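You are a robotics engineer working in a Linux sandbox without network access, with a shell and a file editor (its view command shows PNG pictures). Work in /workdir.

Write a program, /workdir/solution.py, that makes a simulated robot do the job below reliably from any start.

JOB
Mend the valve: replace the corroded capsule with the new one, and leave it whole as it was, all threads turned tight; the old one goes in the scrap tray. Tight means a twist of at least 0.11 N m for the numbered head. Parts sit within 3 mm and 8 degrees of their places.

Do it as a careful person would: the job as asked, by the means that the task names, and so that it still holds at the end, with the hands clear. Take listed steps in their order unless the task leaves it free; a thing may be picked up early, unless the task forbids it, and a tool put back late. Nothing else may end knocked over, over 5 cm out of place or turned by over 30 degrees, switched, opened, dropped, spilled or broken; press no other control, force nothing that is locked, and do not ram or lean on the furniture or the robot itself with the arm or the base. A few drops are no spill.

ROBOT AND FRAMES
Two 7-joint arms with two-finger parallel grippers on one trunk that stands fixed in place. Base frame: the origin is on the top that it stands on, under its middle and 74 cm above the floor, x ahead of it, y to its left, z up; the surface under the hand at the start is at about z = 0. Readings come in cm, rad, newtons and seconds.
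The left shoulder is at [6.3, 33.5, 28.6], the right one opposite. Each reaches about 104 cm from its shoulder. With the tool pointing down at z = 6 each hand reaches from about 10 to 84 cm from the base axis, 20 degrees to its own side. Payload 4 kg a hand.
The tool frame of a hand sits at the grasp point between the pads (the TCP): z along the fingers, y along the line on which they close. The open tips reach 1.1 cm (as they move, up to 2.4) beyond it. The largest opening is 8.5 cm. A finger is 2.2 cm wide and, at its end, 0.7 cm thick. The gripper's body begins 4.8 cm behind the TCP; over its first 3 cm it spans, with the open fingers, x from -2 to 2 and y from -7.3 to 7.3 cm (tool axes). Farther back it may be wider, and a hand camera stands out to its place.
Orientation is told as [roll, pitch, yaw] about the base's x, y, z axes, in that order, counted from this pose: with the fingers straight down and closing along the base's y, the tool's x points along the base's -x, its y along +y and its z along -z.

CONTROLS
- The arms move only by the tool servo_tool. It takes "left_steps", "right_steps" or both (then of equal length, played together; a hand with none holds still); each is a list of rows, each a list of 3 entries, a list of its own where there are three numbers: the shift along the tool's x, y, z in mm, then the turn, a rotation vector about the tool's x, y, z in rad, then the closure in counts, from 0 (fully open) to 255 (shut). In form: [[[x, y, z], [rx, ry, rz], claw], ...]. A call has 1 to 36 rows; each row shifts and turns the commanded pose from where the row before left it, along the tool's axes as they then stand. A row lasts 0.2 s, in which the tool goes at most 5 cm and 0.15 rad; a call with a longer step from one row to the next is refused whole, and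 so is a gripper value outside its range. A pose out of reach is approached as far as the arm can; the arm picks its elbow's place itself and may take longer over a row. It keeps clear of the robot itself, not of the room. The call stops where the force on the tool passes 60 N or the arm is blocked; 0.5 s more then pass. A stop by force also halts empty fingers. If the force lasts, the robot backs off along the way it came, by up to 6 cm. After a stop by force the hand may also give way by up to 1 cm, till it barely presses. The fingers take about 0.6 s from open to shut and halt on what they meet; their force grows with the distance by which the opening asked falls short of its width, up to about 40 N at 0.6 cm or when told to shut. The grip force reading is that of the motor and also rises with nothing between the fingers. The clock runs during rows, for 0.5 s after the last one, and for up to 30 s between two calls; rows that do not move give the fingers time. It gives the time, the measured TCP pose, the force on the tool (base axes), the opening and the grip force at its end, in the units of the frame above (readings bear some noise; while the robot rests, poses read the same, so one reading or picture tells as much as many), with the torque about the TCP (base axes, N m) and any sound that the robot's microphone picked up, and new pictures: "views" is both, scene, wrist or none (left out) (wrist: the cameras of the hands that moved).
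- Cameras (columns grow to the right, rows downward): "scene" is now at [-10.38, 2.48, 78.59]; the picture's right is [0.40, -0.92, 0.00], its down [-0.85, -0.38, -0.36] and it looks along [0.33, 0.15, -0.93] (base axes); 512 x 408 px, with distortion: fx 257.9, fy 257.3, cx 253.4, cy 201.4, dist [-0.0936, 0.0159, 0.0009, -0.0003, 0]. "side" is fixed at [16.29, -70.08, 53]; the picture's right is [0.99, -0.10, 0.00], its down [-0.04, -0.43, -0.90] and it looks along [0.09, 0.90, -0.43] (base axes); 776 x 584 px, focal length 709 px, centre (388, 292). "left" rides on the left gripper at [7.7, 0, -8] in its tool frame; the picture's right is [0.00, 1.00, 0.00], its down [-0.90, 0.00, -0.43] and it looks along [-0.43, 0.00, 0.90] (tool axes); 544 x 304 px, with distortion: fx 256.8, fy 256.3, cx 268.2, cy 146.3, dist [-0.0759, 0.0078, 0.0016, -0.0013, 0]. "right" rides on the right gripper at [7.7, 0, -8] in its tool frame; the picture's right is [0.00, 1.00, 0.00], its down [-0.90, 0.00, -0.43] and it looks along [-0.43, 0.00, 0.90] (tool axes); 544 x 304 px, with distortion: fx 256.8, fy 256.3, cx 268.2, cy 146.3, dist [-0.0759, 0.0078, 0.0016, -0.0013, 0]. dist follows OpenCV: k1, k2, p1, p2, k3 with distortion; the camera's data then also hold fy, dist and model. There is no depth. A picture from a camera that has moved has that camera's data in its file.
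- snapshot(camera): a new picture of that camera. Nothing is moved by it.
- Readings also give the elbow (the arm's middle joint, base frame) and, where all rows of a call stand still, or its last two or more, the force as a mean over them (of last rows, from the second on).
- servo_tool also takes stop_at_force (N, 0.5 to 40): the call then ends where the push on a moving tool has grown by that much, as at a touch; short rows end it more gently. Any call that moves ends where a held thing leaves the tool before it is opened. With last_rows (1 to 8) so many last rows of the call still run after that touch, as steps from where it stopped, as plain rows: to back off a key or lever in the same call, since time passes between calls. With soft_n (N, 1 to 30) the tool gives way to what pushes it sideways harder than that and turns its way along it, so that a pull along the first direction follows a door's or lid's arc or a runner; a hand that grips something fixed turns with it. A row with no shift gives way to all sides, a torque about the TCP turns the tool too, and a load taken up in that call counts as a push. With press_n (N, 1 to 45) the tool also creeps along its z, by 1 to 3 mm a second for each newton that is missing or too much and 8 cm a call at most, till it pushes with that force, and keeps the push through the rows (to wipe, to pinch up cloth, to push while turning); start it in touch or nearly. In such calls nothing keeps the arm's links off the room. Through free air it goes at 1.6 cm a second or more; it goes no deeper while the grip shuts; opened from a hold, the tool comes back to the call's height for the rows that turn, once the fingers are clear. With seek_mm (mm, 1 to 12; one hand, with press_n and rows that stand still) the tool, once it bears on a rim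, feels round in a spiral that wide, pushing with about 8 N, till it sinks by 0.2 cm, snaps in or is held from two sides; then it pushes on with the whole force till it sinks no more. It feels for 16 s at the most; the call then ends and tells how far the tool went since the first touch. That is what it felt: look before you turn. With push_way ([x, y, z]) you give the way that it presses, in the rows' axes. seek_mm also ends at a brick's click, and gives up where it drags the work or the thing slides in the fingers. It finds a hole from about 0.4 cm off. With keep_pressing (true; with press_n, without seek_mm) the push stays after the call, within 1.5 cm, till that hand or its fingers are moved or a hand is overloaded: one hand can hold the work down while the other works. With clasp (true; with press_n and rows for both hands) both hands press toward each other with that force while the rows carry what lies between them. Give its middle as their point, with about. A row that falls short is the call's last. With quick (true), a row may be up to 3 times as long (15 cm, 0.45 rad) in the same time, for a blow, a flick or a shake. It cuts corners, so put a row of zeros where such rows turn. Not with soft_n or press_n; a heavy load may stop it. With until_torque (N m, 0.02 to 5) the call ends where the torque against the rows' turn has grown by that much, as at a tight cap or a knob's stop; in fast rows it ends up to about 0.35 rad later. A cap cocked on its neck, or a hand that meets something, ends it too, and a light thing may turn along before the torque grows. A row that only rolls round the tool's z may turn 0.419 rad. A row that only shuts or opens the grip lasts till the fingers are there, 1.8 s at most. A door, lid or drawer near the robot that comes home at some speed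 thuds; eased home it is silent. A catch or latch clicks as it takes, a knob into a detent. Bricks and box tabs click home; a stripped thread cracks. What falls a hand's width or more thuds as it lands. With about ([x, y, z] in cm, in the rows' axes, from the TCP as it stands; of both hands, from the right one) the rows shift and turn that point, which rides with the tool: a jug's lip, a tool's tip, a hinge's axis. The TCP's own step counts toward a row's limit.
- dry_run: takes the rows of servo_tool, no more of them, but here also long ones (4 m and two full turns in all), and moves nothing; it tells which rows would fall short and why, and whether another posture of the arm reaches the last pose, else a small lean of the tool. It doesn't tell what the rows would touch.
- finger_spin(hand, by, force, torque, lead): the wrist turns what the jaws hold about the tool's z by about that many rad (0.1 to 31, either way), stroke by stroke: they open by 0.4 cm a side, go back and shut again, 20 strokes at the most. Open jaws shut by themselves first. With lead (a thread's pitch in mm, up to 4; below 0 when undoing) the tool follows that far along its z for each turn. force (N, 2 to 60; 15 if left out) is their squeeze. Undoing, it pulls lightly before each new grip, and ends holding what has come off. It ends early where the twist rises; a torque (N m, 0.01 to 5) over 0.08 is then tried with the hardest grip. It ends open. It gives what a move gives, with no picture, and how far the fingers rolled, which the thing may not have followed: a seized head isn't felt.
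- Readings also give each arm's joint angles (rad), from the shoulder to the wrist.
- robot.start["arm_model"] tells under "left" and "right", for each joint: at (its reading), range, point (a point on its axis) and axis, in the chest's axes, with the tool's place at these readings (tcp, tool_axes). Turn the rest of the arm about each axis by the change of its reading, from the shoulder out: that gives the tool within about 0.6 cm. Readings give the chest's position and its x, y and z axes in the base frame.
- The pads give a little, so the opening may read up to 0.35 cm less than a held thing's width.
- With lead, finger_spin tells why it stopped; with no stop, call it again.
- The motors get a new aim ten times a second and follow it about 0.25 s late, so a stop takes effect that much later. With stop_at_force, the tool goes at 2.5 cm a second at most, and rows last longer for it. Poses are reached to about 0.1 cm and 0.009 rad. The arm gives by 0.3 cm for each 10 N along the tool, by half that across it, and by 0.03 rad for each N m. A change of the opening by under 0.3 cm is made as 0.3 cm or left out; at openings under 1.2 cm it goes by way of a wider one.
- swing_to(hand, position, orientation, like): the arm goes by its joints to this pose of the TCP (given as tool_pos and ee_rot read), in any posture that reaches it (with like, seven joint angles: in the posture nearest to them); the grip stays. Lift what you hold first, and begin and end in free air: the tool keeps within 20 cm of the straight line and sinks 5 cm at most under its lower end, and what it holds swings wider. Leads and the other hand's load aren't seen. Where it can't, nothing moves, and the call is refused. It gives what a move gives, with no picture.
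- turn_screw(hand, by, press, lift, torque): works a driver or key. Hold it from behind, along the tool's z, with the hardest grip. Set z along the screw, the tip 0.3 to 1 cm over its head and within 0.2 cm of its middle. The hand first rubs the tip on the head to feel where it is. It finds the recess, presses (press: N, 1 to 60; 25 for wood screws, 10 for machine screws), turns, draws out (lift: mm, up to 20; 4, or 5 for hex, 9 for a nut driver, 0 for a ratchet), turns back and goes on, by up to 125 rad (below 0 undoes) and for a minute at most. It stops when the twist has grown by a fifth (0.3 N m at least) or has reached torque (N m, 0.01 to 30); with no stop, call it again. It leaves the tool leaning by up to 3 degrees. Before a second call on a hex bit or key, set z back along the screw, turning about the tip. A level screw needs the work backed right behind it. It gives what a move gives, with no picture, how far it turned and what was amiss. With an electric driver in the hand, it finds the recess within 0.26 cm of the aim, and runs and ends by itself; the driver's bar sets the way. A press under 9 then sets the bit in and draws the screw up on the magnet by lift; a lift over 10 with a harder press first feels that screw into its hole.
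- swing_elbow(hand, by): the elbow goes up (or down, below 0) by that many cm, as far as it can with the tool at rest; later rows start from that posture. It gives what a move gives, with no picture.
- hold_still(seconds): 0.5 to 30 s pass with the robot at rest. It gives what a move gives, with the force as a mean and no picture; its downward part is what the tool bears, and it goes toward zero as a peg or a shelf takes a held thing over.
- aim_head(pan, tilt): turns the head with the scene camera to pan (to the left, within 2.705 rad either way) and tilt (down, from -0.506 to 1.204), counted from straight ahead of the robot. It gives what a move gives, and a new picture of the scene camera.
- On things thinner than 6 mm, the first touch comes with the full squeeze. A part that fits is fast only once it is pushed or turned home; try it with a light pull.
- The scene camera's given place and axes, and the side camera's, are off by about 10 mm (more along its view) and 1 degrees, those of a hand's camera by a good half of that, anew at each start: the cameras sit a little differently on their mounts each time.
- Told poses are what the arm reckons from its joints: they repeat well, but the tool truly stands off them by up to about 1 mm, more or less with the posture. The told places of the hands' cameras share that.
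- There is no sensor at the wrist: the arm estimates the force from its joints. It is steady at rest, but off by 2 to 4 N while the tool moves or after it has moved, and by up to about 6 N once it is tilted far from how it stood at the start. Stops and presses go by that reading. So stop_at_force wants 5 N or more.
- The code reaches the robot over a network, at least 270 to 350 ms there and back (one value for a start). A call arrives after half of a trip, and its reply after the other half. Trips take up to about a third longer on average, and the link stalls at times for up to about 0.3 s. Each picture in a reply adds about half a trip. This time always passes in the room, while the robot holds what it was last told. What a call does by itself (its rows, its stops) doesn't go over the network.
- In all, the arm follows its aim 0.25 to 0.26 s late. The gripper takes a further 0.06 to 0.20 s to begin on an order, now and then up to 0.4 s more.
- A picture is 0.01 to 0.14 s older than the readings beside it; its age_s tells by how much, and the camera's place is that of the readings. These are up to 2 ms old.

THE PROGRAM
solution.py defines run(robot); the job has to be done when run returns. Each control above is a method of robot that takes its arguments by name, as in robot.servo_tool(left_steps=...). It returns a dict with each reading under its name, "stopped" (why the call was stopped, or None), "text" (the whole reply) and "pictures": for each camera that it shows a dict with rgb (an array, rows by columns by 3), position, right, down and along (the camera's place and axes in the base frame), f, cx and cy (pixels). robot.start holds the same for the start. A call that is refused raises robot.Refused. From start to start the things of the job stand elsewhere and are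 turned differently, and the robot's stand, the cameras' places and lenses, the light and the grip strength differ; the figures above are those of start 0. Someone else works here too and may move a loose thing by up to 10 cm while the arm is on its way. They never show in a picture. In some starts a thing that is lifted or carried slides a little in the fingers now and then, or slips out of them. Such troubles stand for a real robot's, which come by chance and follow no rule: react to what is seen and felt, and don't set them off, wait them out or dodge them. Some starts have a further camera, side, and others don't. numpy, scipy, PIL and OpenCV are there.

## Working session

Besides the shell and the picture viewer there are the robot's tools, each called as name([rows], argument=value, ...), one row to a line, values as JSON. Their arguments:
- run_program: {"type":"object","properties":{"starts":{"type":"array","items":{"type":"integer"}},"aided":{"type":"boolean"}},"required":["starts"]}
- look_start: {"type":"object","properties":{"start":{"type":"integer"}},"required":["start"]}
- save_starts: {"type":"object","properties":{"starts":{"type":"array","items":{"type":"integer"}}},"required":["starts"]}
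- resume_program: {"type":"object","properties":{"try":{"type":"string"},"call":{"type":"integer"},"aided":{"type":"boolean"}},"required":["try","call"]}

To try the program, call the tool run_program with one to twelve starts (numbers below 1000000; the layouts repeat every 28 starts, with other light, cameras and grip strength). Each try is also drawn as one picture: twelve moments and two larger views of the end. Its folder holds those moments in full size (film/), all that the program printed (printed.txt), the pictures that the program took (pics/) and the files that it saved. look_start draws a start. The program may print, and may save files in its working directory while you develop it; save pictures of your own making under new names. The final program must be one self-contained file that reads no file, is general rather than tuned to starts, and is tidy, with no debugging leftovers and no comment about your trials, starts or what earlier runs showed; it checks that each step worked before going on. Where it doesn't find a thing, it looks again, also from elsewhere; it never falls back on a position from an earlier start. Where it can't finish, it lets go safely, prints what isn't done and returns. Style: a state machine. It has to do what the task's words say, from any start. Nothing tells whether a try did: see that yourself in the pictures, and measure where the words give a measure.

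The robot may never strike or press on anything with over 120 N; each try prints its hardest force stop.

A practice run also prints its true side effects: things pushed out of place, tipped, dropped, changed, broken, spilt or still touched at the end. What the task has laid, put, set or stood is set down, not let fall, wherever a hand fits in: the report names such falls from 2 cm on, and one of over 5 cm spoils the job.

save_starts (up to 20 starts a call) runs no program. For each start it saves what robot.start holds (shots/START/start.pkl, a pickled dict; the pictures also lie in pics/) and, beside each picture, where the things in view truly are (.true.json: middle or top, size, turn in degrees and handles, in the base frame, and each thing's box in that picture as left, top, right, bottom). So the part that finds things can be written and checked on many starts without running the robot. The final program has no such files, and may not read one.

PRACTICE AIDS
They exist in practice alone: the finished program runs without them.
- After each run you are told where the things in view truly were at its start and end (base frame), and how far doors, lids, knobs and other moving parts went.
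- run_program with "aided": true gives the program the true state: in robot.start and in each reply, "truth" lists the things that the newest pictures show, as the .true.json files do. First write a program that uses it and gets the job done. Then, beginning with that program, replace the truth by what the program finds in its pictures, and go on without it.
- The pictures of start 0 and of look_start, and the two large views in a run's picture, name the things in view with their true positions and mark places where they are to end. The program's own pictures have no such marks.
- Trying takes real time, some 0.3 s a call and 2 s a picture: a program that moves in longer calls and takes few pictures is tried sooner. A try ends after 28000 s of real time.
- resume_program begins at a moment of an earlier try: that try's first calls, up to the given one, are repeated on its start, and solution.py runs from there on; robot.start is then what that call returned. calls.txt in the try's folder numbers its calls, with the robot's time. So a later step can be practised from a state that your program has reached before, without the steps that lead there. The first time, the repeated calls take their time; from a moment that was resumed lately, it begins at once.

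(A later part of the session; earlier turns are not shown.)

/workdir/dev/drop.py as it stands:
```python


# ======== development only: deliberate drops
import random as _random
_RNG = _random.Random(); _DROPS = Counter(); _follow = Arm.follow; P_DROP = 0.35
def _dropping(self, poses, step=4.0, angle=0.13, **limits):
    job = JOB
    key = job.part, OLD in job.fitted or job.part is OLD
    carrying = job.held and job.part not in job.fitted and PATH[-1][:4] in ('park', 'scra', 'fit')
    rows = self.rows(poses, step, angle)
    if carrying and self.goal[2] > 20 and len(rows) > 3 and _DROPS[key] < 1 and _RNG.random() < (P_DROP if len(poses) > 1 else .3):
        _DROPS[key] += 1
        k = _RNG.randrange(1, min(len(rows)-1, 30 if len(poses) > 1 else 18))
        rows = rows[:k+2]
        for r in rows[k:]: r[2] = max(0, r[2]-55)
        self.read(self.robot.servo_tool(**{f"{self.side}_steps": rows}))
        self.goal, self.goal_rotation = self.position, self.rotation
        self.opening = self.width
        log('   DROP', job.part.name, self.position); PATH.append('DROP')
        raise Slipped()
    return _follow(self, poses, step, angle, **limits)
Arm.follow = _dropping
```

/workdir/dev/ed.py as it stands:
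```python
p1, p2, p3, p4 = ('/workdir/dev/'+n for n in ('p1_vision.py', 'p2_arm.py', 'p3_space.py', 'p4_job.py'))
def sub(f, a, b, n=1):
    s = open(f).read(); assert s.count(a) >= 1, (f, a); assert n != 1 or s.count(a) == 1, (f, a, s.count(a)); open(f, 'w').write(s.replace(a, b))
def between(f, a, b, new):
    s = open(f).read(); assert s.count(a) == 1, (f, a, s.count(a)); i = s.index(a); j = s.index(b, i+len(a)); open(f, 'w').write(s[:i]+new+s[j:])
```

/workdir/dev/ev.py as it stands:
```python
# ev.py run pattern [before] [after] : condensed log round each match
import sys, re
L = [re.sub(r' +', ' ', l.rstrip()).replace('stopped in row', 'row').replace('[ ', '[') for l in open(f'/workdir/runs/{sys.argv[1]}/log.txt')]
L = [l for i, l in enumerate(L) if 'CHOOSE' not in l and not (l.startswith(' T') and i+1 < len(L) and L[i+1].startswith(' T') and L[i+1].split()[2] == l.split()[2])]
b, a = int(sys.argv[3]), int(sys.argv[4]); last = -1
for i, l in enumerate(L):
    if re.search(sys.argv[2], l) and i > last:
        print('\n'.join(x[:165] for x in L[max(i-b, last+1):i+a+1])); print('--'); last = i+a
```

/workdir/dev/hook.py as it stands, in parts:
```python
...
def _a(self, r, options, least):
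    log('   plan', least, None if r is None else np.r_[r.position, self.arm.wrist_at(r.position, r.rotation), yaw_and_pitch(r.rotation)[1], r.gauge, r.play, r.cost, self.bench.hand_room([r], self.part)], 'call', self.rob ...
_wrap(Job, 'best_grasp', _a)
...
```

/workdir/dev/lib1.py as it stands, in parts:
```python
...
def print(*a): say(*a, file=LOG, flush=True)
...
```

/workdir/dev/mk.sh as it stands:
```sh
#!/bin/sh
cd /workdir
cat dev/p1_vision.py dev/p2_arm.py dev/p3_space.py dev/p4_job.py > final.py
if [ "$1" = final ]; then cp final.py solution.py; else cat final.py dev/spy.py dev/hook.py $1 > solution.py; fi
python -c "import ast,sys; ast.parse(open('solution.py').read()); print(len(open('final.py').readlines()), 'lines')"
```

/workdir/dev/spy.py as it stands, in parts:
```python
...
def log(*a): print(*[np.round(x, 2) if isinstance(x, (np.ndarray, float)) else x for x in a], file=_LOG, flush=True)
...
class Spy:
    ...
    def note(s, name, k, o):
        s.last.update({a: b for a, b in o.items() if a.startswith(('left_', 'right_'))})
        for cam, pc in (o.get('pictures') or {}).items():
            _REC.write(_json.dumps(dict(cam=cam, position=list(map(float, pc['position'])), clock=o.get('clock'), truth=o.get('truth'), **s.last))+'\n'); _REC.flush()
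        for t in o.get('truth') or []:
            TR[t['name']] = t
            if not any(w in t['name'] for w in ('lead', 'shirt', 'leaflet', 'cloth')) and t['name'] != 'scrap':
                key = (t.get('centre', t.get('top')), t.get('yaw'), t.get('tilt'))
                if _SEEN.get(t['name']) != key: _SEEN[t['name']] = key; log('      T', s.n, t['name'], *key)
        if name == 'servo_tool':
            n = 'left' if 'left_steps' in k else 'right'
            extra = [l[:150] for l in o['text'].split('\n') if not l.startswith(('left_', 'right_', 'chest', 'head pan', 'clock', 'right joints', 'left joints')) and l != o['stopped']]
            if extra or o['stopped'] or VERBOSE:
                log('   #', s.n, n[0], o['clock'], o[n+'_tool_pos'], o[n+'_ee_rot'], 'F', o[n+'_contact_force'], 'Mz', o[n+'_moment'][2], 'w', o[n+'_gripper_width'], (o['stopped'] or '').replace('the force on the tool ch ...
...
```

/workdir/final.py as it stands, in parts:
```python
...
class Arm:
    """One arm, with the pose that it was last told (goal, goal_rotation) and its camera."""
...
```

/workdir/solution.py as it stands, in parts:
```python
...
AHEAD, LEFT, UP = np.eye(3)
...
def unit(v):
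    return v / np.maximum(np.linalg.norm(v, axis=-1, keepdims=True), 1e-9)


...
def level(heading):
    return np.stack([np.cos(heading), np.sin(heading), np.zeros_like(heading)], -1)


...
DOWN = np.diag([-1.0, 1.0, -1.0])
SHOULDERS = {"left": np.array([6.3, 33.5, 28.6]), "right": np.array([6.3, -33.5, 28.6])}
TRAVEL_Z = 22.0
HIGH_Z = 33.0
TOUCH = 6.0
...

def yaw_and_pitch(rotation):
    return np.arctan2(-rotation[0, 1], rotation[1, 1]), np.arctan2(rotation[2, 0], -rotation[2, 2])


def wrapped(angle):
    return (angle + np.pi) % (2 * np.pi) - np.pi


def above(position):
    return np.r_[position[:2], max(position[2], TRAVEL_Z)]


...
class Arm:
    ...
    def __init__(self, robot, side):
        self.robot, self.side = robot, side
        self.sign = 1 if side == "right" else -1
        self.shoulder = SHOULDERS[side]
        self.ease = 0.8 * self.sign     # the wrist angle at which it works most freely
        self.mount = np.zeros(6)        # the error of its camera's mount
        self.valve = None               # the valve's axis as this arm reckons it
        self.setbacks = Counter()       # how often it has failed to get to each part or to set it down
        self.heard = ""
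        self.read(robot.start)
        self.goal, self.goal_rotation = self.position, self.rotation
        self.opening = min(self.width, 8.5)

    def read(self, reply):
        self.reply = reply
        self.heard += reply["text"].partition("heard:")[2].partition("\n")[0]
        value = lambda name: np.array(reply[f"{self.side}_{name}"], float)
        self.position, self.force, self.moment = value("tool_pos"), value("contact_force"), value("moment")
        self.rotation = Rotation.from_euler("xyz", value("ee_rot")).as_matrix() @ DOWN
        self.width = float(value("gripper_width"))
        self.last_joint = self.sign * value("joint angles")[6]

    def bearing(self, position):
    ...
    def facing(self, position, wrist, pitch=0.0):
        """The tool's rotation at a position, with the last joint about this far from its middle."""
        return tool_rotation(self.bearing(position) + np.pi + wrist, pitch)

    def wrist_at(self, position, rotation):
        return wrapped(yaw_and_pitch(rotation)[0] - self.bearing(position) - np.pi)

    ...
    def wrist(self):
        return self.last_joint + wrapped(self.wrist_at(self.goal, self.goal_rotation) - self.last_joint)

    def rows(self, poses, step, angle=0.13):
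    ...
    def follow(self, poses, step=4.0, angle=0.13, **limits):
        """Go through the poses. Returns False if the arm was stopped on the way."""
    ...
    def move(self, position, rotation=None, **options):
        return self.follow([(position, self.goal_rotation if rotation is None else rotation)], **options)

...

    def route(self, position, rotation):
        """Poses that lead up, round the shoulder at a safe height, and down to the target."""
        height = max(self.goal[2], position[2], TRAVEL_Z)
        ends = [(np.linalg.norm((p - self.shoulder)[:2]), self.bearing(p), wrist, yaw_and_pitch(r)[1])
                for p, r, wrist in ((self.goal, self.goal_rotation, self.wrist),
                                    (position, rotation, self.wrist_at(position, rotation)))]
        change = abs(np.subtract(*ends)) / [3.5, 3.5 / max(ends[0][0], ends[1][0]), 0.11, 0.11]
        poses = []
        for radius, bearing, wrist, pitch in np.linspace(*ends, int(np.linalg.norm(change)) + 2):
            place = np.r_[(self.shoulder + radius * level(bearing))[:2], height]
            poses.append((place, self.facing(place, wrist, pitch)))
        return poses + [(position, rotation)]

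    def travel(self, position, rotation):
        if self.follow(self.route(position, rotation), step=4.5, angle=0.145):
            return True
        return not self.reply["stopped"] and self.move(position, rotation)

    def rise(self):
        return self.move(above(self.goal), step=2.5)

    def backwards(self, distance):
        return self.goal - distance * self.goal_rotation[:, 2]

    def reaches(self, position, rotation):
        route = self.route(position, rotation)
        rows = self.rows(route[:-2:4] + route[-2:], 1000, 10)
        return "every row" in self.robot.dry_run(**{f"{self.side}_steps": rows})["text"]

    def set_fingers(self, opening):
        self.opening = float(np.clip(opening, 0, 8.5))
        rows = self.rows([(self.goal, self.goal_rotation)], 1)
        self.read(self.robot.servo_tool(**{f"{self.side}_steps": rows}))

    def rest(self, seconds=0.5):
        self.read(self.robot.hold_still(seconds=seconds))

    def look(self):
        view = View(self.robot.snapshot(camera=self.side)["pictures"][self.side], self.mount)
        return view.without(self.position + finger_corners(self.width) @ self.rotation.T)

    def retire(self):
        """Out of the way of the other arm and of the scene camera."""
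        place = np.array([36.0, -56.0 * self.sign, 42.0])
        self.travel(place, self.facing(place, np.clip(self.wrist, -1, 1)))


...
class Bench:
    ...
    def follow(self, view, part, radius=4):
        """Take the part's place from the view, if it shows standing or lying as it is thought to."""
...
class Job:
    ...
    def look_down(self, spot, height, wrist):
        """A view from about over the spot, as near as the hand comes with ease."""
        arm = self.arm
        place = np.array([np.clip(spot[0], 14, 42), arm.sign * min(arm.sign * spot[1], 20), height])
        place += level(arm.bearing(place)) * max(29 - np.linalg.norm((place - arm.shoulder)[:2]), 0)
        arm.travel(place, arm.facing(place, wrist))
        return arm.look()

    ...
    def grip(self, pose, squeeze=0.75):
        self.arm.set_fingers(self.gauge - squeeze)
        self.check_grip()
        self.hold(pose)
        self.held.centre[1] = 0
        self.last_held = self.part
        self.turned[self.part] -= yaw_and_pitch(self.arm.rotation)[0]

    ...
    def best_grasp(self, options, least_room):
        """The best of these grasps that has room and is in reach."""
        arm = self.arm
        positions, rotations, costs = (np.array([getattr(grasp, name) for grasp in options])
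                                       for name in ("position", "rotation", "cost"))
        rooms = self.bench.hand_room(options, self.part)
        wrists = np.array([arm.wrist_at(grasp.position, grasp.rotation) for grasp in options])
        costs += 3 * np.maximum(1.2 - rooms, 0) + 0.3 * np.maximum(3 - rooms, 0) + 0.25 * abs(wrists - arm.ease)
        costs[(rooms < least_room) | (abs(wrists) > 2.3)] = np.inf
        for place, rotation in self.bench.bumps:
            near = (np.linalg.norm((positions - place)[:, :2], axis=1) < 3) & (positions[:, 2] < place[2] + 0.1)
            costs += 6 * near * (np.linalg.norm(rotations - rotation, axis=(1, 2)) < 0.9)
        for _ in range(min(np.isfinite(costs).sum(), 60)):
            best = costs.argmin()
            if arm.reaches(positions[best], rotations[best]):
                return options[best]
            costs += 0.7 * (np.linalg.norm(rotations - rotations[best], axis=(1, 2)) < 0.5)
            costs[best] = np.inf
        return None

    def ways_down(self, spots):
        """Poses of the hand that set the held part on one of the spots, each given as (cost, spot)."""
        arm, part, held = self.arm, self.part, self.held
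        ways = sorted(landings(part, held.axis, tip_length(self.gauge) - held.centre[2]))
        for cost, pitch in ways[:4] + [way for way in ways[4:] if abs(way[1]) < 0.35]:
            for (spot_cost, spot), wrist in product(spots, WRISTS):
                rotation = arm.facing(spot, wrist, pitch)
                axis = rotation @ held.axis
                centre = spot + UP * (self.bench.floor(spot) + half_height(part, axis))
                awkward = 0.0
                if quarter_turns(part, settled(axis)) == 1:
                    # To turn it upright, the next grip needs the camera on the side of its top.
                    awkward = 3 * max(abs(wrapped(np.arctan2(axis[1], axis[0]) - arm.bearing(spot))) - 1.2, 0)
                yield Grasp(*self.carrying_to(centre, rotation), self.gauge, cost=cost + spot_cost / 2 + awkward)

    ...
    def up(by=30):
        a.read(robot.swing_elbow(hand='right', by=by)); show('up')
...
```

```bash
cd /workdir && cat > /tmp/e.py <<'E'
import sys; sys.path.insert(0, '/workdir/dev')
from ed import *
sub(p2, '''TRAVEL_Z = 22.0
''', '''UPPER_ARM, FOREARM, HAND = 42.1, 31.4, 31.0
TRAVEL_Z = 22.0
''')
sub(p2, '''def yaw_and_pitch(rotation):
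    return np.arctan2(-rotation[0, 1], rotation[1, 1]), np.arctan2(rotation[2, 0], -rotation[2, 2])
''', '''def yaw_of(rotation):
    return np.arctan2(-rotation[0, 1], rotation[1, 1])
''')
sub(p2, 'yaw_and_pitch(rotation)[0]', 'yaw_of(rotation)')
sub(p4, 'yaw_and_pitch(self.arm.rotation)[0]', 'yaw_of(self.arm.rotation)', 2)
sub(p2, '''        self.last_joint = self.sign * value("joint angles")[6]
''', '''        self.joints = value("joint angles")
''')
sub(p2, '''        return self.last_joint + wrapped(self.wrist_at(self.goal, self.goal_rotation) - self.last_joint)
''', '''        last_joint = self.sign * self.joints[6]
        return last_joint + wrapped(self.wrist_at(self.goal, self.goal_rotation) - last_joint)

    def droop(self, position, rotation):
        """How far the hand points below the line of the forearm. Under zero, the wrist tends to flip over."""
        reach = position - HAND * rotation[:, 2] - self.shoulder
        span = np.linalg.norm(reach)
        inner = np.arccos(np.clip((span ** 2 + FOREARM ** 2 - UPPER_ARM ** 2) / (2 * span * FOREARM), -1, 1))
        slope = inner - np.arcsin(reach[2] / span)
        return -rotation[:, 2] @ (np.sin(slope) * unit(reach * [1, 1, 0]) + np.cos(slope) * UP)
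''')
between(p2, '    def route(self', '    def rise(self', '''    def route(self, position, rotation):
        """Poses that lead up, round the shoulder at a safe height with the fingers down, and down to the target."""
        height = max(self.goal[2], position[2], TRAVEL_Z)
        ends = [(np.linalg.norm((point - self.shoulder)[:2]), self.bearing(point), wrist)
                for point, wrist in ((self.goal, self.wrist), (position, self.wrist_at(position, rotation)))]
        change = abs(np.subtract(*ends)) / [3.5, 3.5 / max(ends[0][0], ends[1][0]), 0.11]
        poses = []
        for radius, bearing, wrist in np.linspace(*ends, int(np.linalg.norm(change)) + 2):
            place = np.r_[(self.shoulder + radius * level(bearing))[:2], height]
            poses.append((place, self.facing(place, wrist)))
        return poses + [(np.r_[position[:2], height], rotation), (position, rotation)]

    def travel(self, position, rotation):
        """Take the route. Where the robot is in its own way, step into the open first, or else go straight."""
        if abs(self.joints[4]) > 2.2:
            self.swing_aside()
        self.lift_elbow()
        for second_try in (False, True):
            if second_try:
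                self.move(above(self.goal) + 6 * unit((OPEN_GROUND - self.goal) * [1, 1, 0]))
            arrived = self.follow(self.route(position, rotation), step=4.5, angle=0.145)
            if arrived or self.reply["stopped"]:
                break
        else:
            arrived = self.move(position, rotation)
        self.lift_elbow()
        return arrived

    def lift_elbow(self):
        """The elbow creeps sideways and down as the wrist turns to and fro."""
        if abs(np.sin(self.joints[1]) * np.sin(self.joints[2])) > 0.6:
            self.read(self.robot.swing_elbow(hand=self.side, by=40))

    def swing_aside(self):
        """Go to the resting place by the joints, into the plain posture with the elbow up."""
        orientation = Rotation.from_matrix(self.facing(self.aside, 0) @ DOWN).as_euler("xyz")
        plain = [self.sign * self.bearing(self.aside), 0.2, 0, 1.35, 0, 1.6, 0]
        with suppress(self.robot.Refused):
            self.read(self.robot.swing_to(hand=self.side, position=self.aside.tolist(),
                                          orientation=orientation.tolist(), like=plain))
            self.goal, self.goal_rotation = self.position, self.rotation

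''')
sub(p2, 'route[:-2:4] + route[-2:]', 'route[:-3:4] + route[-3:]')
sub(p2, '''        place = np.array([36.0, -56.0 * self.sign, 42.0])
        self.travel(place, self.facing(place, np.clip(self.wrist, -1, 1)))''', '''        if not self.travel(self.aside, self.facing(self.aside, np.clip(self.wrist, -1, 1))):
            self.swing_aside()''')
sub(p2, '''        self.ease = 0.8''', '''        self.aside = np.array([36.0, -56.0 * self.sign, 42.0])
        self.ease = 0.8''')
sub(p2, '''TRAVEL_Z = 22.0
''', '''OPEN_GROUND = np.array([36.0, 0.0, 0.0])
TRAVEL_Z = 22.0
''')
sub(p4, '''        place += level(arm.bearing(place)) * max(29 - np.linalg.norm((place - arm.shoulder)[:2]), 0)
''', '''        for other, gap in ((self.spare, 21), (arm, 29)):
            place += level(other.bearing(place)) * max(gap - np.linalg.norm((place - other.shoulder)[:2]), 0)
''')
sub(p4, '''        costs[(rooms < least_room)''', '''        costs += [min(20 * max(0.1 - arm.droop(grasp.position, grasp.rotation), 0), 6) for grasp in options]
        costs[(rooms < least_room)''')
sub(p4, "- arm.bearing(spot))) - 1.2, 0)", "- arm.bearing(spot))) - 1.7, 0)")
sub('/workdir/dev/spy.py', "yaw_and_pitch(r.rotation)[1], r.gauge", "np.arctan2(r.rotation[2, 0], -r.rotation[2, 2]), self.arm.droop(r.position, r.rotation), r.gauge")
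sub('/workdir/dev/spy.py', '''        if name == 'servo_tool':
''', '''        if name in ('swing_to', 'swing_elbow'):
            n = k['hand']; log('   SW', s.n, name, n[0], o['clock'], o[n+'_tool_pos'], o[n+'_elbow'], o[n+'_joint angles'], o['stopped'] or '')
        if name == 'servo_tool':
            n = 'left' if 'left_steps' in k else 'right'
            if o[n+'_elbow'][2] < 45 or abs(o[n+'_joint angles'][4]) > 2: log('   POSTURE', s.n, n[0], o[n+'_tool_pos'], o[n+'_ee_rot'], o[n+'_elbow'], o[n+'_joint angles'])
''')
E
python /tmp/e.py && sh dev/mk.sh dev/drop.py && grep -n "last_joint\|yaw_and_pitch" solution.py; cat dev/t_gr.py | head -40
```

```text
from replay import *
for part in (GUARD, HEAD, CUP, NEW):
    for name, axis in (('up', UP), ('lying', AHEAD), ('inv', -UP)):
        pose = Pose(np.array([30, 0, half_height(part, axis)]), axis); t0 = time.time()
        gs = sorted(grasps(part, pose, 0.), key=lambda g: g.cost); seen = set(); out = []
        for g in gs:
            y, p = yaw_and_pitch(g.rotation); d = tip_length(g.gauge)-(pose.centre-g.position)@g.rotation[:, 2]
            key = round(p, 2), round(y, 1) if pose.lying else 0
            if key in seen: continue
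            seen.add(key); l = min(landings(part, axis@g.rotation, d)); out.append(f'y{key[1]} p{p:.2f} d{d:.1f} c{g.cost:.1f}->{l[1]}')
        print(part.name[:5], name, ' | '.join(out[:5]))Traceback (most recent call last):
  File "/tmp/e.py", line 89, in <module>
    sub('/workdir/dev/spy.py', "yaw_and_pitch(r.rotation)[1], r.gauge", "np.arctan2(r.rotation[2, 0], -r.rotation[2, 2]), self.arm.droop(r.position, r.rotation), r.gauge")
    ~~~^^^^^^^^^^^^^^^^^^^^^^^^^^^^^^^^^^^^^^^^^^^^^^^^^^^^^^^^^^^^^^^^^^^^^^^^^^^^^^^^^^^^^^^^^^^^^^^^^^^^^^^^^^^^^^^^^^^^^^^^^^^^^^^^^^^^^^^^^^^^^^^^^^^^^^^^^^^^^^^^^^^^
  File "/workdir/dev/ed.py", line 3, in sub
    s = open(f).read(); assert s.count(a) >= 1, (f, a); assert n != 1 or s.count(a) == 1, (f, a, s.count(a)); open(f, 'w').write(s.replace(a, b))
                               ^^^^^^^^^^^^^^^
AssertionError: ('/workdir/dev/spy.py', 'yaw_and_pitch(r.rotation)[1], r.gauge')
```

```bash
cd /workdir && cat > /tmp/e.py <<'E'
import sys; sys.path.insert(0, '/workdir/dev')
from ed import *
sub('/workdir/dev/hook.py', "yaw_and_pitch(r.rotation)[1], r.gauge", "np.arctan2(r.rotation[2, 0], -r.rotation[2, 2]), self.arm.droop(r.position, r.rotation), r.gauge")
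sub('/workdir/dev/spy.py', '''        if name == 'servo_tool':
''', '''        if name in ('swing_to', 'swing_elbow'):
            n = k['hand']; log('   SW', s.n, name, n[0], o['clock'], o[n+'_tool_pos'], o[n+'_elbow'], o[n+'_joint angles'], o['stopped'] or '')
        if name == 'servo_tool':
            n = 'left' if 'left_steps' in k else 'right'
            if o[n+'_elbow'][2] < 45 or abs(o[n+'_joint angles'][4]) > 2: log('   POSTURE', s.n, n[0], o[n+'_tool_pos'], o[n+'_ee_rot'], o[n+'_elbow'], o[n+'_joint angles'])
''')
E
python /tmp/e.py && sh dev/mk.sh dev/drop.py && grep -n "last_joint\|yaw_and_pitch" solution.py; cat dev/replay.py | head -30; cat > /tmp/t.py <<'E'
import sys; sys.path.insert(0,'/workdir')
from final import *
class R: start={'text':'', **{f'{s}_{k}':v for s in ('left','right') for k,v in {'tool_pos':[40,0,30],'contact_force':[0,0,0],'moment':[0,0,0],'ee_rot':[0,0,0],'gripper_width':8.5,'joint angles':[0]*7}.items()}}
a=Arm(R,'right')
np.set_printoptions(precision=2,suppress=True,linewidth=200)
for reach in (24,31,45,60):
    print('reach',reach)
    p=a.shoulder*[1,1,0]+[reach,0,3]
    for pitch in (-.5,0,.35,.8,1.2):
        print(pitch,np.array([a.droop(p,a.facing(p,w,pitch)) for w in (0,.4,.8,1.2,1.4,1.6,1.8,2.2)]))
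E
python /tmp/t.py
```

```text
1417 lines
456:        last_joint = self.sign * self.joints[6]
457:        return last_joint + wrapped(self.wrist_at(self.goal, self.goal_rotation) - last_joint)
import sys, time; sys.path.insert(0, '/workdir/dev')
from data import *
exec(open('/workdir/final.py').read())
np.set_printoptions(precision=2, suppress=True, linewidth=200)
TN = {GUARD: 'tamper guard', HEAD: 'numbered head', CUP: 'pressure cup', OLD: 'corroded capsule', NEW: 'capsule'}
def mkview(x, mount=np.zeros(6)):
    v = View(x['pic'], mount); rec = x['rec']; n = x['cam']
    if n in ('left', 'right'):
        p = np.array(rec[n+'_tool_pos']); R = Rotation.from_euler('xyz', rec[n+'_ee_rot']).as_matrix()@DOWN; w = rec[n+'_gripper_width']
        v = v.without(p+finger_corners(w)@R.T); v.p, v.R, v.w, v.g = p, R, w, rec[n+'_gripper_force']
    v.x = x; v.n = int(x['file'].split('/')[-1].split('_')[0])
    return v
def survey(run):
    d = [x for x in load(run) if not x['file'].split('/')[-1].startswith('000')]
    scene = mkview([x for x in d if x['cam'] == 'scene'][0])
    around = find_guard(scene, [25, 0], 30, .6)[1].centre
    mounts, views = {}, []
    for side in ('left', 'right'):
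        vs = [mkview(x) for x in d if x['cam'] == side][:8]
        g = find_guard(vs[0], around, 6, .3)[1].centre
        mounts[side], valve, mis = calibrate(vs[1:], g); vs[0].remount(mounts[side]); views += vs
    return d, scene, views, mounts, valve
reach 24
-0.5 [ 0.75  0.72  0.64  0.5   0.41  0.29  0.15 -0.2 ]
0 [0.1 0.1 0.1 0.1 0.1 0.1 0.1 0.1]
0.35 [-0.75 -0.6  -0.3  -0.    0.12  0.23  0.32  0.47]
0.8 [ 0.38 -0.64 -0.22  0.22  0.39  0.52  0.63  0.79]
1.2 [-0.62 -0.2   0.19  0.5   0.62  0.72  0.8   0.91]
reach 31
-0.5 [ 0.85  0.82  0.74  0.6   0.5   0.39  0.25 -0.09]
0 [0.27 0.27 0.27 0.27 0.27 0.27 0.27 0.27]
0.35 [-0.44 -0.34 -0.11  0.14  0.25  0.36  0.45  0.59]
0.8 [-0.34 -0.77 -0.23  0.23  0.41  0.56  0.68  0.85]
1.2 [ 0.17 -0.34  0.05  0.42  0.57  0.69  0.78  0.9 ]
reach 45
-0.5 [0.98 0.96 0.89 0.77 0.68 0.57 0.44 0.14]
0 [0.55 0.55 0.55 0.55 0.55 0.55 0.55 0.55]
0.35 [-0.06  0.01  0.18  0.39  0.49  0.58  0.66  0.79]
0.8 [-0.91 -0.66 -0.16  0.3   0.49  0.64  0.75  0.9 ]
1.2 [-0.83 -0.65 -0.14  0.32  0.5   0.63  0.72  0.77]
reach 60
-0.5 [0.87 0.87 0.95 0.9  0.84 0.76 0.65 0.4 ]
0 [0.81 0.81 0.81 0.81 0.81 0.81 0.81 0.81]
0.35 [0.28 0.34 0.47 0.64 0.73 0.8  0.86 0.95]
0.8 [-0.59 -0.4   0.02  0.43  0.6   0.72  0.79  0.72]
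1.2 [-0.99 -0.73 -0.19  0.29  0.45  0.54  0.46  0.49]
```

run_program(starts=[9,12,14,15,16,17], aided=true)

```text
start 9: the program ran to its end; ended at 644 s after 250 calls; force stops 0; side effects: rv capsule on the floor; rv old was dropped, not set down; picture: runs/031_start9/film.png
truly, at the start (base frame, cm): capsule middle [32.9, 18.0, 1.6], turned -135.0 degrees; numbered head middle [18.4, 5.7, 10.9], turned 135.0 degrees; tamper guard middle [18.4, 5.7, 10.8], turned 135.0 degrees; scrap top [14.2, -5.5, 0.4], turned 73.0 degrees; yellow lead plug middle [35.2, -6.9, 0.7], turned 45.0 degrees; white lead plug middle [28.8, -7.3, 0.7], turned 45.0 degrees; white lead middle [37.0, -15.3, 0.3]; black lead plug middle [36.6, -21.9, 0.7], turned 45.0 degrees; white lead plug middle [45.1, -23.6, 0.7], turned -135.0 degrees; scrap tray middle [14.2, -5.5, 1.1], turned 73.0 degrees; grey lead plug middle [51.3, -29.8, 0.7], turned 45.0 degrees
truly, at the end (base frame, cm): capsule middle [80.7, 121.1, -72.4], turned 104.0 degrees; pressure cup middle [17.9, 21.0, 0.9], turned -174.0 degrees; numbered head middle [33.0, 4.0, 2.1], turned 127.0 degrees; tamper guard middle [5.7, 14.1, 3.0], turned 151.0 degrees; corroded capsule middle [14.5, -5.4, 2.0], turned -57.0 degrees; scrap top [14.2, -5.5, 0.4], turned 73.0 degrees
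Stopped: the new capsule is not to be seen. Not done: fit the new capsule; fit the pressure cup; fit the numbered head; fit the tamper guard.
surv take park take unsc park take park take scra DROP reco:cor find:cor sear:cor pick scra find:new pick fit DROP reco:new find:new sear:new take reco:new find:new sear:new

start 12: the program ran to its end; ended at 2284 s after 913 calls; force stops 0; side effects: rv guard on the floor; rv old was dropped, not set down; picture: runs/031_start12/film.png
truly, at the start (base frame, cm): capsule middle [16.3, 17.4, 1.6], turned 17.0 degrees; numbered head middle [23.0, 9.0, 10.9], turned -90.0 degrees; tamper guard middle [23.0, 9.0, 10.8], turned -90.0 degrees; scrap top [27.3, -6.5, 0.4], turned -104.0 degrees; leaflet middle [56.5, 1.4, 13.3], turned -80.0 degrees; scrap tray middle [27.3, -6.5, 1.1], turned -104.0 degrees; white lead plug middle [24.8, 25.6, 0.7], turned -180.0 degrees; black lead plug middle [29.6, 41.4, 0.7], turned 180.0 degrees; white lead middle [24.6, 37.0, 0.3]; yellow lead plug middle [20.0, 29.7, 0.7], turned 180.0 degrees
truly, at the end (base frame, cm): capsule middle [23.0, 9.0, 10.4], turned 87.0 degrees; pressure cup middle [22.9, 9.1, 11.6], turned 139.0 degrees; numbered head middle [23.0, 9.0, 10.9], turned 122.0 degrees; tamper guard middle [-102.5, -7.1, -71.2], turned -137.0 degrees; corroded capsule middle [28.8, -10.1, 1.4], turned -68.0 degrees; scrap top [27.1, -7.5, 0.4], turned -101.0 degrees; grey lead plug middle [24.8, 57.3, 0.7], turned 180.0 degrees; white lead plug middle [24.8, 48.5, 0.7], turned 0.0 degrees; black lead plug middle [29.4, 41.8, 0.7], turned 172.0 degrees
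Stopped: the tamper guard is out of reach. Not done: fit the tamper guard.
surv take park DROP reco:tam find:tam sear:tam sear:tam take unsc park DROP reco:num find:num sear:num take park DROP reco:pre find:pre sear:pre take scra DROP reco:cor find:cor sear:cor sear:cor pick sear:cor pick sear:cor pick sear:cor pick sear:cor pick sear:cor pick sear:cor find:new pick fit DROP reco:new find:new sear:new sear:new pick reco:new find:new sear:new pick park reco:new find:new sear:new pick reco:new find:new sear:new pick park find:new sear:new pick fit find:pre sear:pre pick park DROP reco:pre find:pre sear:pre sear:pre pick park find:pre sear:pre pick fit find:num sear:num pick fit DROP reco:num find:num sear:num sear:num pick park find:num sear:num pick fit scre find:tam sear:tam pick sear:tam pick park reco:tam find:tam sear:tam sear:tam pick park DROP reco:tam find:tam sear:tam take reco:tam find:tam sear:tam pick

start 14: the program ran to its end; ended at 642 s after 397 calls; force stops 0; side effects: none; picture: runs/031_start14/film.png
truly, at the start (base frame, cm): capsule middle [24.8, 9.9, 1.6], turned -32.0 degrees; numbered head middle [23.0, -1.0, 10.9], turned -90.0 degrees; tamper guard middle [23.0, -1.0, 10.8], turned -90.0 degrees; scrap top [27.0, -14.1, 0.4], turned -73.0 degrees; leaflet middle [57.7, -13.1, 13.3], turned -79.0 degrees; white lead plug middle [24.8, 15.6, 0.7], turned -180.0 degrees; black lead plug middle [29.6, 31.4, 0.7], turned -180.0 degrees; white lead middle [24.6, 27.0, 0.3]; scrap tray middle [27.0, -14.1, 1.1], turned -73.0 degrees; yellow lead plug middle [20.0, 19.7, 0.7], turned -180.0 degrees; white lead plug middle [24.8, 38.5, 0.7], turned 0.0 degrees
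truly, at the end (base frame, cm): 
Stopped: step TAKE keeps failing. Not done: put the corroded capsule in the scrap tray; fit the new capsule; fit the pressure cup; fit the numbered head; fit the tamper guard.
surv take park DROP reco:tam find:tam sear:tam take unsc park take reco:pre take reco:pre take reco:pre take reco:pre take reco:pre take reco:pre take reco:pre take reco:pre take reco:pre take reco:pre take reco:pre take reco:pre take reco:pre take reco:pre take reco:pre take reco:pre take reco:pre take reco:pre take reco:pre take reco:pre

start 15: the program ran to its end; ended at 1921 s after 794 calls; force stops 0; side effects: none; picture: runs/031_start15/film.png
truly, at the start (base frame, cm): capsule middle [15.1, 1.3, 1.6], turned 0.0 degrees; numbered head middle [23.0, 9.0, 10.9], turned -90.0 degrees; tamper guard middle [23.0, 9.0, 10.8], turned -90.0 degrees; scrap top [28.2, -2.2, 0.4], turned -84.0 degrees; leaflet middle [54.8, -1.7, 13.3], turned -99.0 degrees; scrap tray middle [28.2, -2.2, 1.1], turned -84.0 degrees; black lead plug middle [29.6, 41.4, 0.7], turned -180.0 degrees; white lead middle [24.6, 37.0, 0.3]; white lead plug middle [24.8, 25.6, 0.7], turned -180.0 degrees; yellow lead plug middle [20.0, 29.7, 0.7], turned -180.0 degrees; white lead plug middle [24.8, 48.5, 0.7], turned 0.0 degrees
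truly, at the end (base frame, cm): capsule middle [23.0, 9.0, 10.4], turned -2.0 degrees; pressure cup middle [37.6, 15.9, 0.9], turned -178.0 degrees; numbered head middle [17.0, 21.0, 2.1], turned -117.0 degrees; tamper guard middle [9.0, 14.0, 3.0], turned -15.0 degrees; corroded capsule middle [28.2, -2.4, 1.4], turned -14.0 degrees; scrap top [28.2, -2.4, 0.4], turned -82.0 degrees; white lead plug middle [24.8, 48.5, 0.7], turned 0.0 degrees; black lead plug middle [29.6, 41.4, 0.7], turned -180.0 degrees
Stopped: step SEARCH keeps failing. Not done: fit the new capsule; fit the pressure cup; fit the numbered head; fit the tamper guard.
surv take park take unsc park take park DROP reco:pre find:pre sear:pre take scra DROP reco:cor find:cor sear:cor sear:cor pick scra find:new pick fit reco:new find:new sear:new take park DROP reco:new find:new sear:new sear:new pick park find:new sear:new pick fit reco:new find:new sear:new take park find:new sear:new pick fit reco:new find:new sear:new take park find:new sear:new take reco:new find:new sear:new sear:new pick fit reco:new find:new sear:new take park find:new sear:new pick fit reco:new find:new sear:new take park find:new sear:new take reco:new find:new sear:new sear:new pick fit reco:new find:new sear:new take park find:new sear:new pick fit reco:new find:new sear:new take park find:new sear:new pick fit reco:new find:new

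start 16: the program ran to its end; ended at 2745 s after 1319 calls; force stops 0; side effects: rv cup on the floor; bb black lead b was pushed out of place; rv old was dropped, not set down; picture: runs/031_start16/film.png
truly, at the start (base frame, cm): capsule middle [42.4, 6.3, 1.6], turned -12.0 degrees; numbered head middle [23.0, 9.0, 10.9], turned -90.0 degrees; tamper guard middle [23.0, 9.0, 10.8], turned -90.0 degrees; scrap top [22.7, -7.2, 0.4], turned -96.0 degrees; leaflet middle [61.2, 17.7, 13.3], turned -90.0 degrees; black lead plug middle [29.6, 41.4, 0.7], turned 180.0 degrees; white lead plug middle [24.8, 25.6, 0.7], turned -180.0 degrees; white lead middle [24.6, 37.0, 0.3]; yellow lead plug middle [20.0, 29.7, 0.7], turned 180.0 degrees; scrap tray middle [22.7, -7.2, 1.1], turned -96.0 degrees
truly, at the end (base frame, cm): capsule middle [23.0, 9.1, 10.4], turned -3.0 degrees; numbered head middle [-1.3, 8.2, 2.1], turned -130.0 degrees; tamper guard middle [35.1, -0.1, 3.0], turned -107.0 degrees; corroded capsule middle [22.8, -7.1, 1.4], turned -76.0 degrees; scrap top [22.7, -7.2, 0.4], turned -96.0 degrees
truly, parts that move: utility room door lever turns from 0 (shut) to 40 (open) degrees: -0 at the start, -0 to -0 on the way, -0 at the end
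Stopped: the pressure cup is out of reach. Not done: fit the pressure cup; fit the numbered head; fit the tamper guard.
surv take park reco:tam find:tam sear:tam take unsc park DROP reco:num find:num sear:num sear:num take park take scra DROP reco:cor find:cor sear:cor take reco:cor find:cor sear:cor sear:cor pick scra find:new pick fit find:pre pick reco:pre find:pre sear:pre pick park DROP reco:pre find:pre sear:pre take reco:pre find:pre sear:pre sear:pre pick park find:pre sear:pre take reco:pre find:pre sear:pre sear:pre pick reco:pre find:pre sear:pre pick reco:pre find:pre sear:pre pick reco:pre find:pre sear:pre pick park find:pre sear:pre take reco:pre find:pre sear:pre pick park find:pre sear:pre take reco:pre find:pre sear:pre pick sear:pre pick

start 17: the program ran to its end; ended at 1718 s after 673 calls; force stops 0; side effects: none; picture: runs/031_start17/film.png
truly, at the start (base frame, cm): capsule middle [29.4, 5.1, 1.6], turned -5.0 degrees; numbered head middle [23.0, -1.0, 10.9], turned -90.0 degrees; tamper guard middle [23.0, -1.0, 10.8], turned -90.0 degrees; scrap top [20.1, -13.0, 0.4], turned -76.0 degrees; leaflet middle [53.0, -7.2, 13.3], turned -76.0 degrees; white lead plug middle [24.8, 15.6, 0.7], turned -180.0 degrees; scrap tray middle [20.1, -13.0, 1.1], turned -76.0 degrees; yellow lead plug middle [20.0, 19.7, 0.7], turned -180.0 degrees; white lead middle [24.6, 27.0, 0.3]; black lead plug middle [29.6, 31.4, 0.7], turned -180.0 degrees
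truly, at the end (base frame, cm): capsule middle [22.9, -1.0, 10.4], turned -167.0 degrees; pressure cup middle [20.3, -14.7, 1.8], turned -9.0 degrees; numbered head middle [6.0, -14.0, 2.1], turned 162.0 degrees; tamper guard middle [4.0, 48.8, 2.8], turned -42.0 degrees; corroded capsule middle [19.8, -12.7, 2.0], turned -66.0 degrees; scrap top [19.9, -12.9, 0.4], turned -76.0 degrees; grey lead plug middle [24.8, 47.3, 0.7], turned -180.0 degrees
Stopped: step SEARCH keeps failing. Not done: fit the pressure cup; fit the numbered head; fit the tamper guard.
surv take park DROP reco:tam find:tam sear:tam take reco:tam find:tam sear:tam sear:tam take unsc park take park take scra find:new pick fit find:pre pick fit DROP reco:pre find:pre sear:pre sear:pre pick reco:pre find:pre sear:pre pick sear:pre pick sear:pre pick sear:pre pick sear:pre pick sear:pre pick sear:pre pick sear:pre pick sear:pre pick sear:pre pick sear:pre pick sear:pre pick sear:pre pick sear:pre pick sear:pre pick sear:pre pick reco:pre find:pre sear:pre pick sear:pre pick
```

```bash
cd /workdir; python dev/ev.py 031_start14 "TAKE pressure" 22 16 | head -75; grep -n "cal \|SW\|POSTURE" runs/031_start14/log.txt | cut -c1-200 | head -20
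```

```text
 sight tamper 3 15 1.54 [13.02 -14.92 3. 0. 0. 1. ] err [0.72 -0.22 -0.3 ] tilt 177
== 66 TAKE numbered head left 172.5
== 70 UNSCREW numbered head left 184.4
 # 72 l 191.7 [23.04, -1.03, 12.34] [-0.002, 0.002, -2.862] F [-1.2, -1.2, 0.1] Mz -0.04 w 4.68 row 4 (left hand): TOUCH
 release [23.06 -1.02 8.93] twist 0.02 wrist 1.4
 # 77 l 207.4 [23.01, -1.02, 12.5] [0.0, 0.002, -2.863] F [-0.4, -0.6, -0.7] Mz -0.05 w 4.68 row 5 (left hand): TOUCH
 release [23.06 -1.01 9.06] twist 0.02 wrist 1.4
 # 82 l 224.2 [23.04, -1.01, 12.58] [0.0, -0.002, -2.862] F [-0.8, 0.4, 0.9] Mz 0.02 w 4.52 row 5 (left hand): TOUCH
 release [23.04 -1.01 9.2 ] twist -0.04 wrist 1.4
 # 87 l 241.3 [22.99, -1.02, 12.7] [0.0, -0.005, -2.866] F [-2.4, -1.3, 0.8] Mz 0.23 w 4.68 row 6 (left hand): TOUCH
 release [23.06 -1. 9.35] twist 0.01 wrist 1.4
 # 92 l 257.6 [22.99, -1.02, 12.85] [0.002, 0.0, -2.862] F [-2.1, -0.2, -0.8] Mz 0.01 w 4.68 row 5 (left hand): TOUCH
 release [23.03 -1.01 9.47] twist 0.0 wrist 1.4
 # 97 l 273.6 [22.96, -1.04, 13.0] [0.002, -0.002, -2.859] F [0.2, -1.5, -0.4] Mz 0.15 w 4.56 row 5 (left hand): TOUCH
 release [23.03 -1.02 9.59] twist 0.02 wrist 1.4
 held [0.04 -0. 1.25] [-0. 0. -1.] err [0.06 -0.03 -9.92]
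== 105 PARK numbered head left 294.4
 plan -0.5 [20. -26.96 3.35 -0.2 0. 0.84 4.7 1.5 2.97 3.19] call 106
 held [0.04 -0. 1.24] [-0. 0. -1.] err [25.92 3.69 -9.91]
 # 110 l 311.0 [20.1, -27.05, 3.41] [-0.003, -0.002, 1.599] F [-0.6, -0.9, 1.0] Mz 0.11 w 4.68 row 6 (left hand): TOUCH
 release [20.11 -27.09 0.07] twist -0.03 wrist -0.2
 sight numbered 1 4 1.94 [20.04 -26.96 2.1 0. 0. 1. ] err [-2.96 -25.96 -8.8 ] tilt 0
== 114 TAKE pressure cup left 315.9
 # 115 l 318.0 [20.09, -27.03, 34.41] [-0.005, 0.0, 1.599] F [-1.2, -2.0, 1.1] Mz 0.27 w 6.16 ['left hand out of reach, approached as far as the arm can: row 4 (row 
 # 118 r 326.1 [40.03, -19.09, 42.11] [0.0, 0.004, -2.65] F [-0.7, 0.7, 0.9] Mz 0.06 w 4.28 ['right hand out of reach, approached as far as the arm can: row 17 (row 
 # 119 r 327.0 [40.03, -19.1, 42.11] [0.0, 0.004, -2.651] F [-0.7, 0.8, 1.1] Mz 0.06 w 4.28 ['right hand out of reach, approached as far as the arm can: row 1 (row 1
 # 120 r 328.2 [40.04, -19.1, 42.11] [0.0, 0.004, -2.651] F [-0.7, 0.8, 1.1] Mz 0.06 w 4.28 ['right hand out of reach, approached as far as the arm can: row 2 (row 2
 # 121 r 329.2 [40.04, -19.1, 42.11] [0.0, 0.004, -2.651] F [-0.7, 0.8, 1.1] Mz 0.06 w 4.28 ['right hand out of reach, approached as far as the arm can: row 1 (row 1
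== 121 RECOVER pressure cup right 329.2
 # 126 r 335.9 [40.05, -19.11, 42.1] [-0.005, -0.004, -2.651] F [-0.9, -1.8, 0.5] Mz 0.03 w 4.28 ['right hand out of reach, approached as far as the arm can: row 2 (
 # 127 r 338.1 [39.59, -17.19, 42.12] [-0.004, -0.004, -2.649] F [-0.8, 1.9, 0.0] Mz 0.03 w 4.28 ['right hand out of reach, approached as far as the arm can: row 1 (
 # 128 r 339.3 [39.59, -17.12, 42.11] [-0.005, -0.004, -2.651] F [0.7, -1.1, -0.3] Mz 0.04 w 4.28 ['right hand out of reach, approached as far as the arm can: row 2 
 # 129 r 340.3 [39.59, -17.12, 42.12] [-0.005, -0.004, -2.651] F [0.7, -1.0, -0.3] Mz 0.04 w 4.28 ['right hand out of reach, approached as far as the arm can: row 1 
 on_valve pressure cup True
== 130 TAKE pressure cup right 340.3
 # 132 r 342.9 [39.59, -17.12, 42.12] [-0.005, -0.004, -2.651] F [0.7, -1.1, -0.3] Mz 0.04 w 4.28 ['right hand out of reach, approached as far as the arm can: row 2 
 # 133 r 343.9 [39.59, -17.12, 42.12] [-0.005, -0.004, -2.651] F [0.6, -1.1, -0.3] Mz 0.04 w 4.28 ['right hand out of reach, approached as far as the arm can: row 1 
 # 134 r 345.1 [39.59, -17.12, 42.12] [-0.005, -0.004, -2.651] F [0.7, -1.0, -0.3] Mz 0.04 w 4.28 ['right hand out of reach, approached as far as the arm can: row 2 
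 # 135 r 346.1 [39.59, -17.12, 42.12] [-0.005, -0.004, -2.651] F [0.7, -1.1, -0.3] Mz 0.04 w 4.28 ['right hand out of reach, approached as far as the arm can: row 1 
--
== 135 RECOVER pressure cup right 346.1
 # 140 r 352.8 [39.59, -17.12, 42.12] [-0.005, -0.004, -2.651] F [0.7, -1.1, -0.3] Mz 0.03 w 4.28 ['right hand out of reach, approached as far as the arm can: row 2 
 # 141 r 353.8 [39.59, -17.12, 42.12] [-0.005, -0.004, -2.651] F [0.7, -1.0, -0.4] Mz 0.03 w 4.28 ['right hand out of reach, approached as far as the arm can: row 1 
 # 142 r 354.9 [39.59, -17.12, 42.12] [-0.005, -0.004, -2.651] F [0.7, -1.1, -0.3] Mz 0.03 w 4.28 ['right hand out of reach, approached as far as the arm can: row 2 
 # 143 r 355.9 [39.59, -17.12, 42.12] [-0.005, -0.004, -2.651] F [0.8, -1.1, -0.3] Mz 0.03 w 4.28 ['right hand out of reach, approached as far as the arm can: row 1 
 on_valve pressure cup True
== 144 TAKE pressure cup right 355.9
 # 146 r 358.6 [39.59, -17.12, 42.12] [-0.005, -0.004, -2.651] F [0.8, -1.1, -0.3] Mz 0.03 w 4.28 ['right hand out of reach, approached as far as the arm can: row 2 
 # 147 r 359.6 [39.59, -17.12, 42.12] [-0.005, -0.004, -2.651] F [0.7, -1.1, -0.3] Mz 0.03 w 4.28 ['right hand out of reach, approached as far as the arm can: row 1 
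 # 148 r 360.7 [39.59, -17.12, 42.12] [-0.005, -0.004, -2.651] F [0.7, -1.1, -0.3] Mz 0.03 w 4.28 ['right hand out of reach, approached as far as the arm can: row 2 
 # 149 r 361.7 [39.59, -17.12, 42.12] [-0.005, -0.004, -2.651] F [0.7, -1.0, -0.4] Mz 0.03 w 4.28 ['right hand out of reach, approached as far as the arm can: row 1 
== 149 RECOVER pressure cup right 361.7
 # 154 r 368.4 [39.59, -17.12, 42.12] [-0.005, -0.004, -2.651] F [0.8, -1.1, -0.4] Mz 0.04 w 4.28 ['right hand out of reach, approached as far as the arm can: row 2 
 # 155 r 369.4 [39.59, -17.12, 42.12] [-0.005, -0.004, -2.651] F [0.7, -1.1, -0.4] Mz 0.03 w 4.28 ['right hand out of reach, approached as far as the arm can: row 1 
 # 156 r 370.6 [39.59, -17.12, 42.12] [-0.005, -0.004, -2.651] F [0.7, -1.1, -0.4] Mz 0.03 w 4.28 ['right hand out of reach, approached as far as the arm can: row 2 
 # 157 r 371.6 [39.59, -17.12, 42.12] [-0.005, -0.004, -2.651] F [0.7, -1.1, -0.4] Mz 0.04 w 4.28 ['right hand out of reach, approached as far as the arm can: row 1 
 on_valve pressure cup True
== 158 TAKE pressure cup right 371.6
 # 160 r 374.2 [39.59, -17.12, 42.12] [-0.005, -0.004, -2.651] F [0.7, -1.0, -0.4] Mz 0.02 w 4.28 ['right hand out of reach, approached as far as the arm can: row 2 
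 # 161 r 375.2 [39.59, -17.12, 42.12] [-0.005, -0.004, -2.651] F [0.7, -1.1, -0.4] Mz 0.03 w 4.28 ['right hand out of reach, approached as far as the arm can: row 1 
 # 162 r 376.3 [39.59, -17.12, 42.12] [-0.005, -0.004, -2.651] F [0.7, -1.1, -0.4] Mz 0.03 w 4.28 ['right hand out of reach, approached as far as the arm can: row 2 
 # 163 r 377.3 [39.59, -17.12, 42.12] [-0.005, -0.004, -2.651] F [0.7, -1.0, -0.4] Mz 0.03 w 4.28 ['right hand out of reach, approached as far as the arm can: row 1 
== 163 RECOVER pressure cup right 377.3
--
 # 168 r 384.0 [39.59, -17.12, 42.12] [-0.005, -0.004, -2.651] F [0.7, -1.1, -0.4] Mz 0.03 w 4.28 ['right hand out of reach, approached as far as the arm can: row 2 
 # 169 r 385.0 [39.59, -17.12, 42.12] [-0.005, -0.004, -2.651] F [0.7, -1.1, -0.4] Mz 0.03 w 4.28 ['right hand out of reach, approached as far as the arm can: row 1 
 # 170 r 386.2 [39.59, -17.12, 42.12] [-0.005, -0.004, -2.651] F [0.7, -1.0, -0.4] Mz 0.03 w 4.28 ['right hand out of reach, approached as far as the arm can: row 2 
 # 171 r 387.2 [39.59, -17.12, 42.12] [-0.005, -0.004, -2.651] F [0.7, -1.0, -0.4] Mz 0.03 w 4.28 ['right hand out of reach, approached as far as the arm can: row 1 
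 on_valve pressure cup True
== 172 TAKE pressure cup right 387.2
 # 174 r 389.8 [39.59, -17.12, 42.12] [-0.005, -0.004, -2.651] F [0.8, -1.0, -0.4] Mz 0.02 w 4.28 ['right hand out of reach, approached as far as the arm can: row 2 
 # 175 r 390.8 [39.59, -17.12, 42.12] [-0.005, -0.004, -2.651] F [0.8, -1.0, -0.4] Mz 0.02 w 4.28 ['right hand out of reach, approached as far as the arm can: row 1 
 # 176 r 392.0 [39.59, -17.12, 42.12] [-0.005, -0.004, -2.651] F [0.8, -1.0, -0.4] Mz 0.02 w 4.28 ['right hand out of reach, approached as far as the arm can: row 2 
 # 177 r 393.0 [39.59, -17.12, 42.12] [-0.005, -0.004, -2.651] F [0.7, -1.0, -0.4] Mz 0.02 w 4.28 ['right hand out of reach, approached as far as the arm can: row 1 
== 177 RECOVER pressure cup right 393.0
6:   SW 8 swing_elbow r 29.4 [22.31, -1.49, 33.02] [10.9, -30.1, 70.31] [0.644, 0.143, -0.517, 1.649, 0.072, 1.37, 1.934] 
7:   cal right [ 0.34 -0.35  0.11  0.01 -0.   -0.  ] [22.99 -0.96  0.  ] [-0.01  0.04]
8:   cal left [-0.84  0.15 -1.08  0.   -0.01  0.  ] [23.02 -1.02  0.  ] [ 0.02 -0.02]
28:   SW 65 swing_elbow l 172.5 [15.46, -10.04, 21.98] [13.01, 17.9, 67.19] [1.171, 0.41, -0.257, 1.649, 0.115, 1.096, 2.002] 
```

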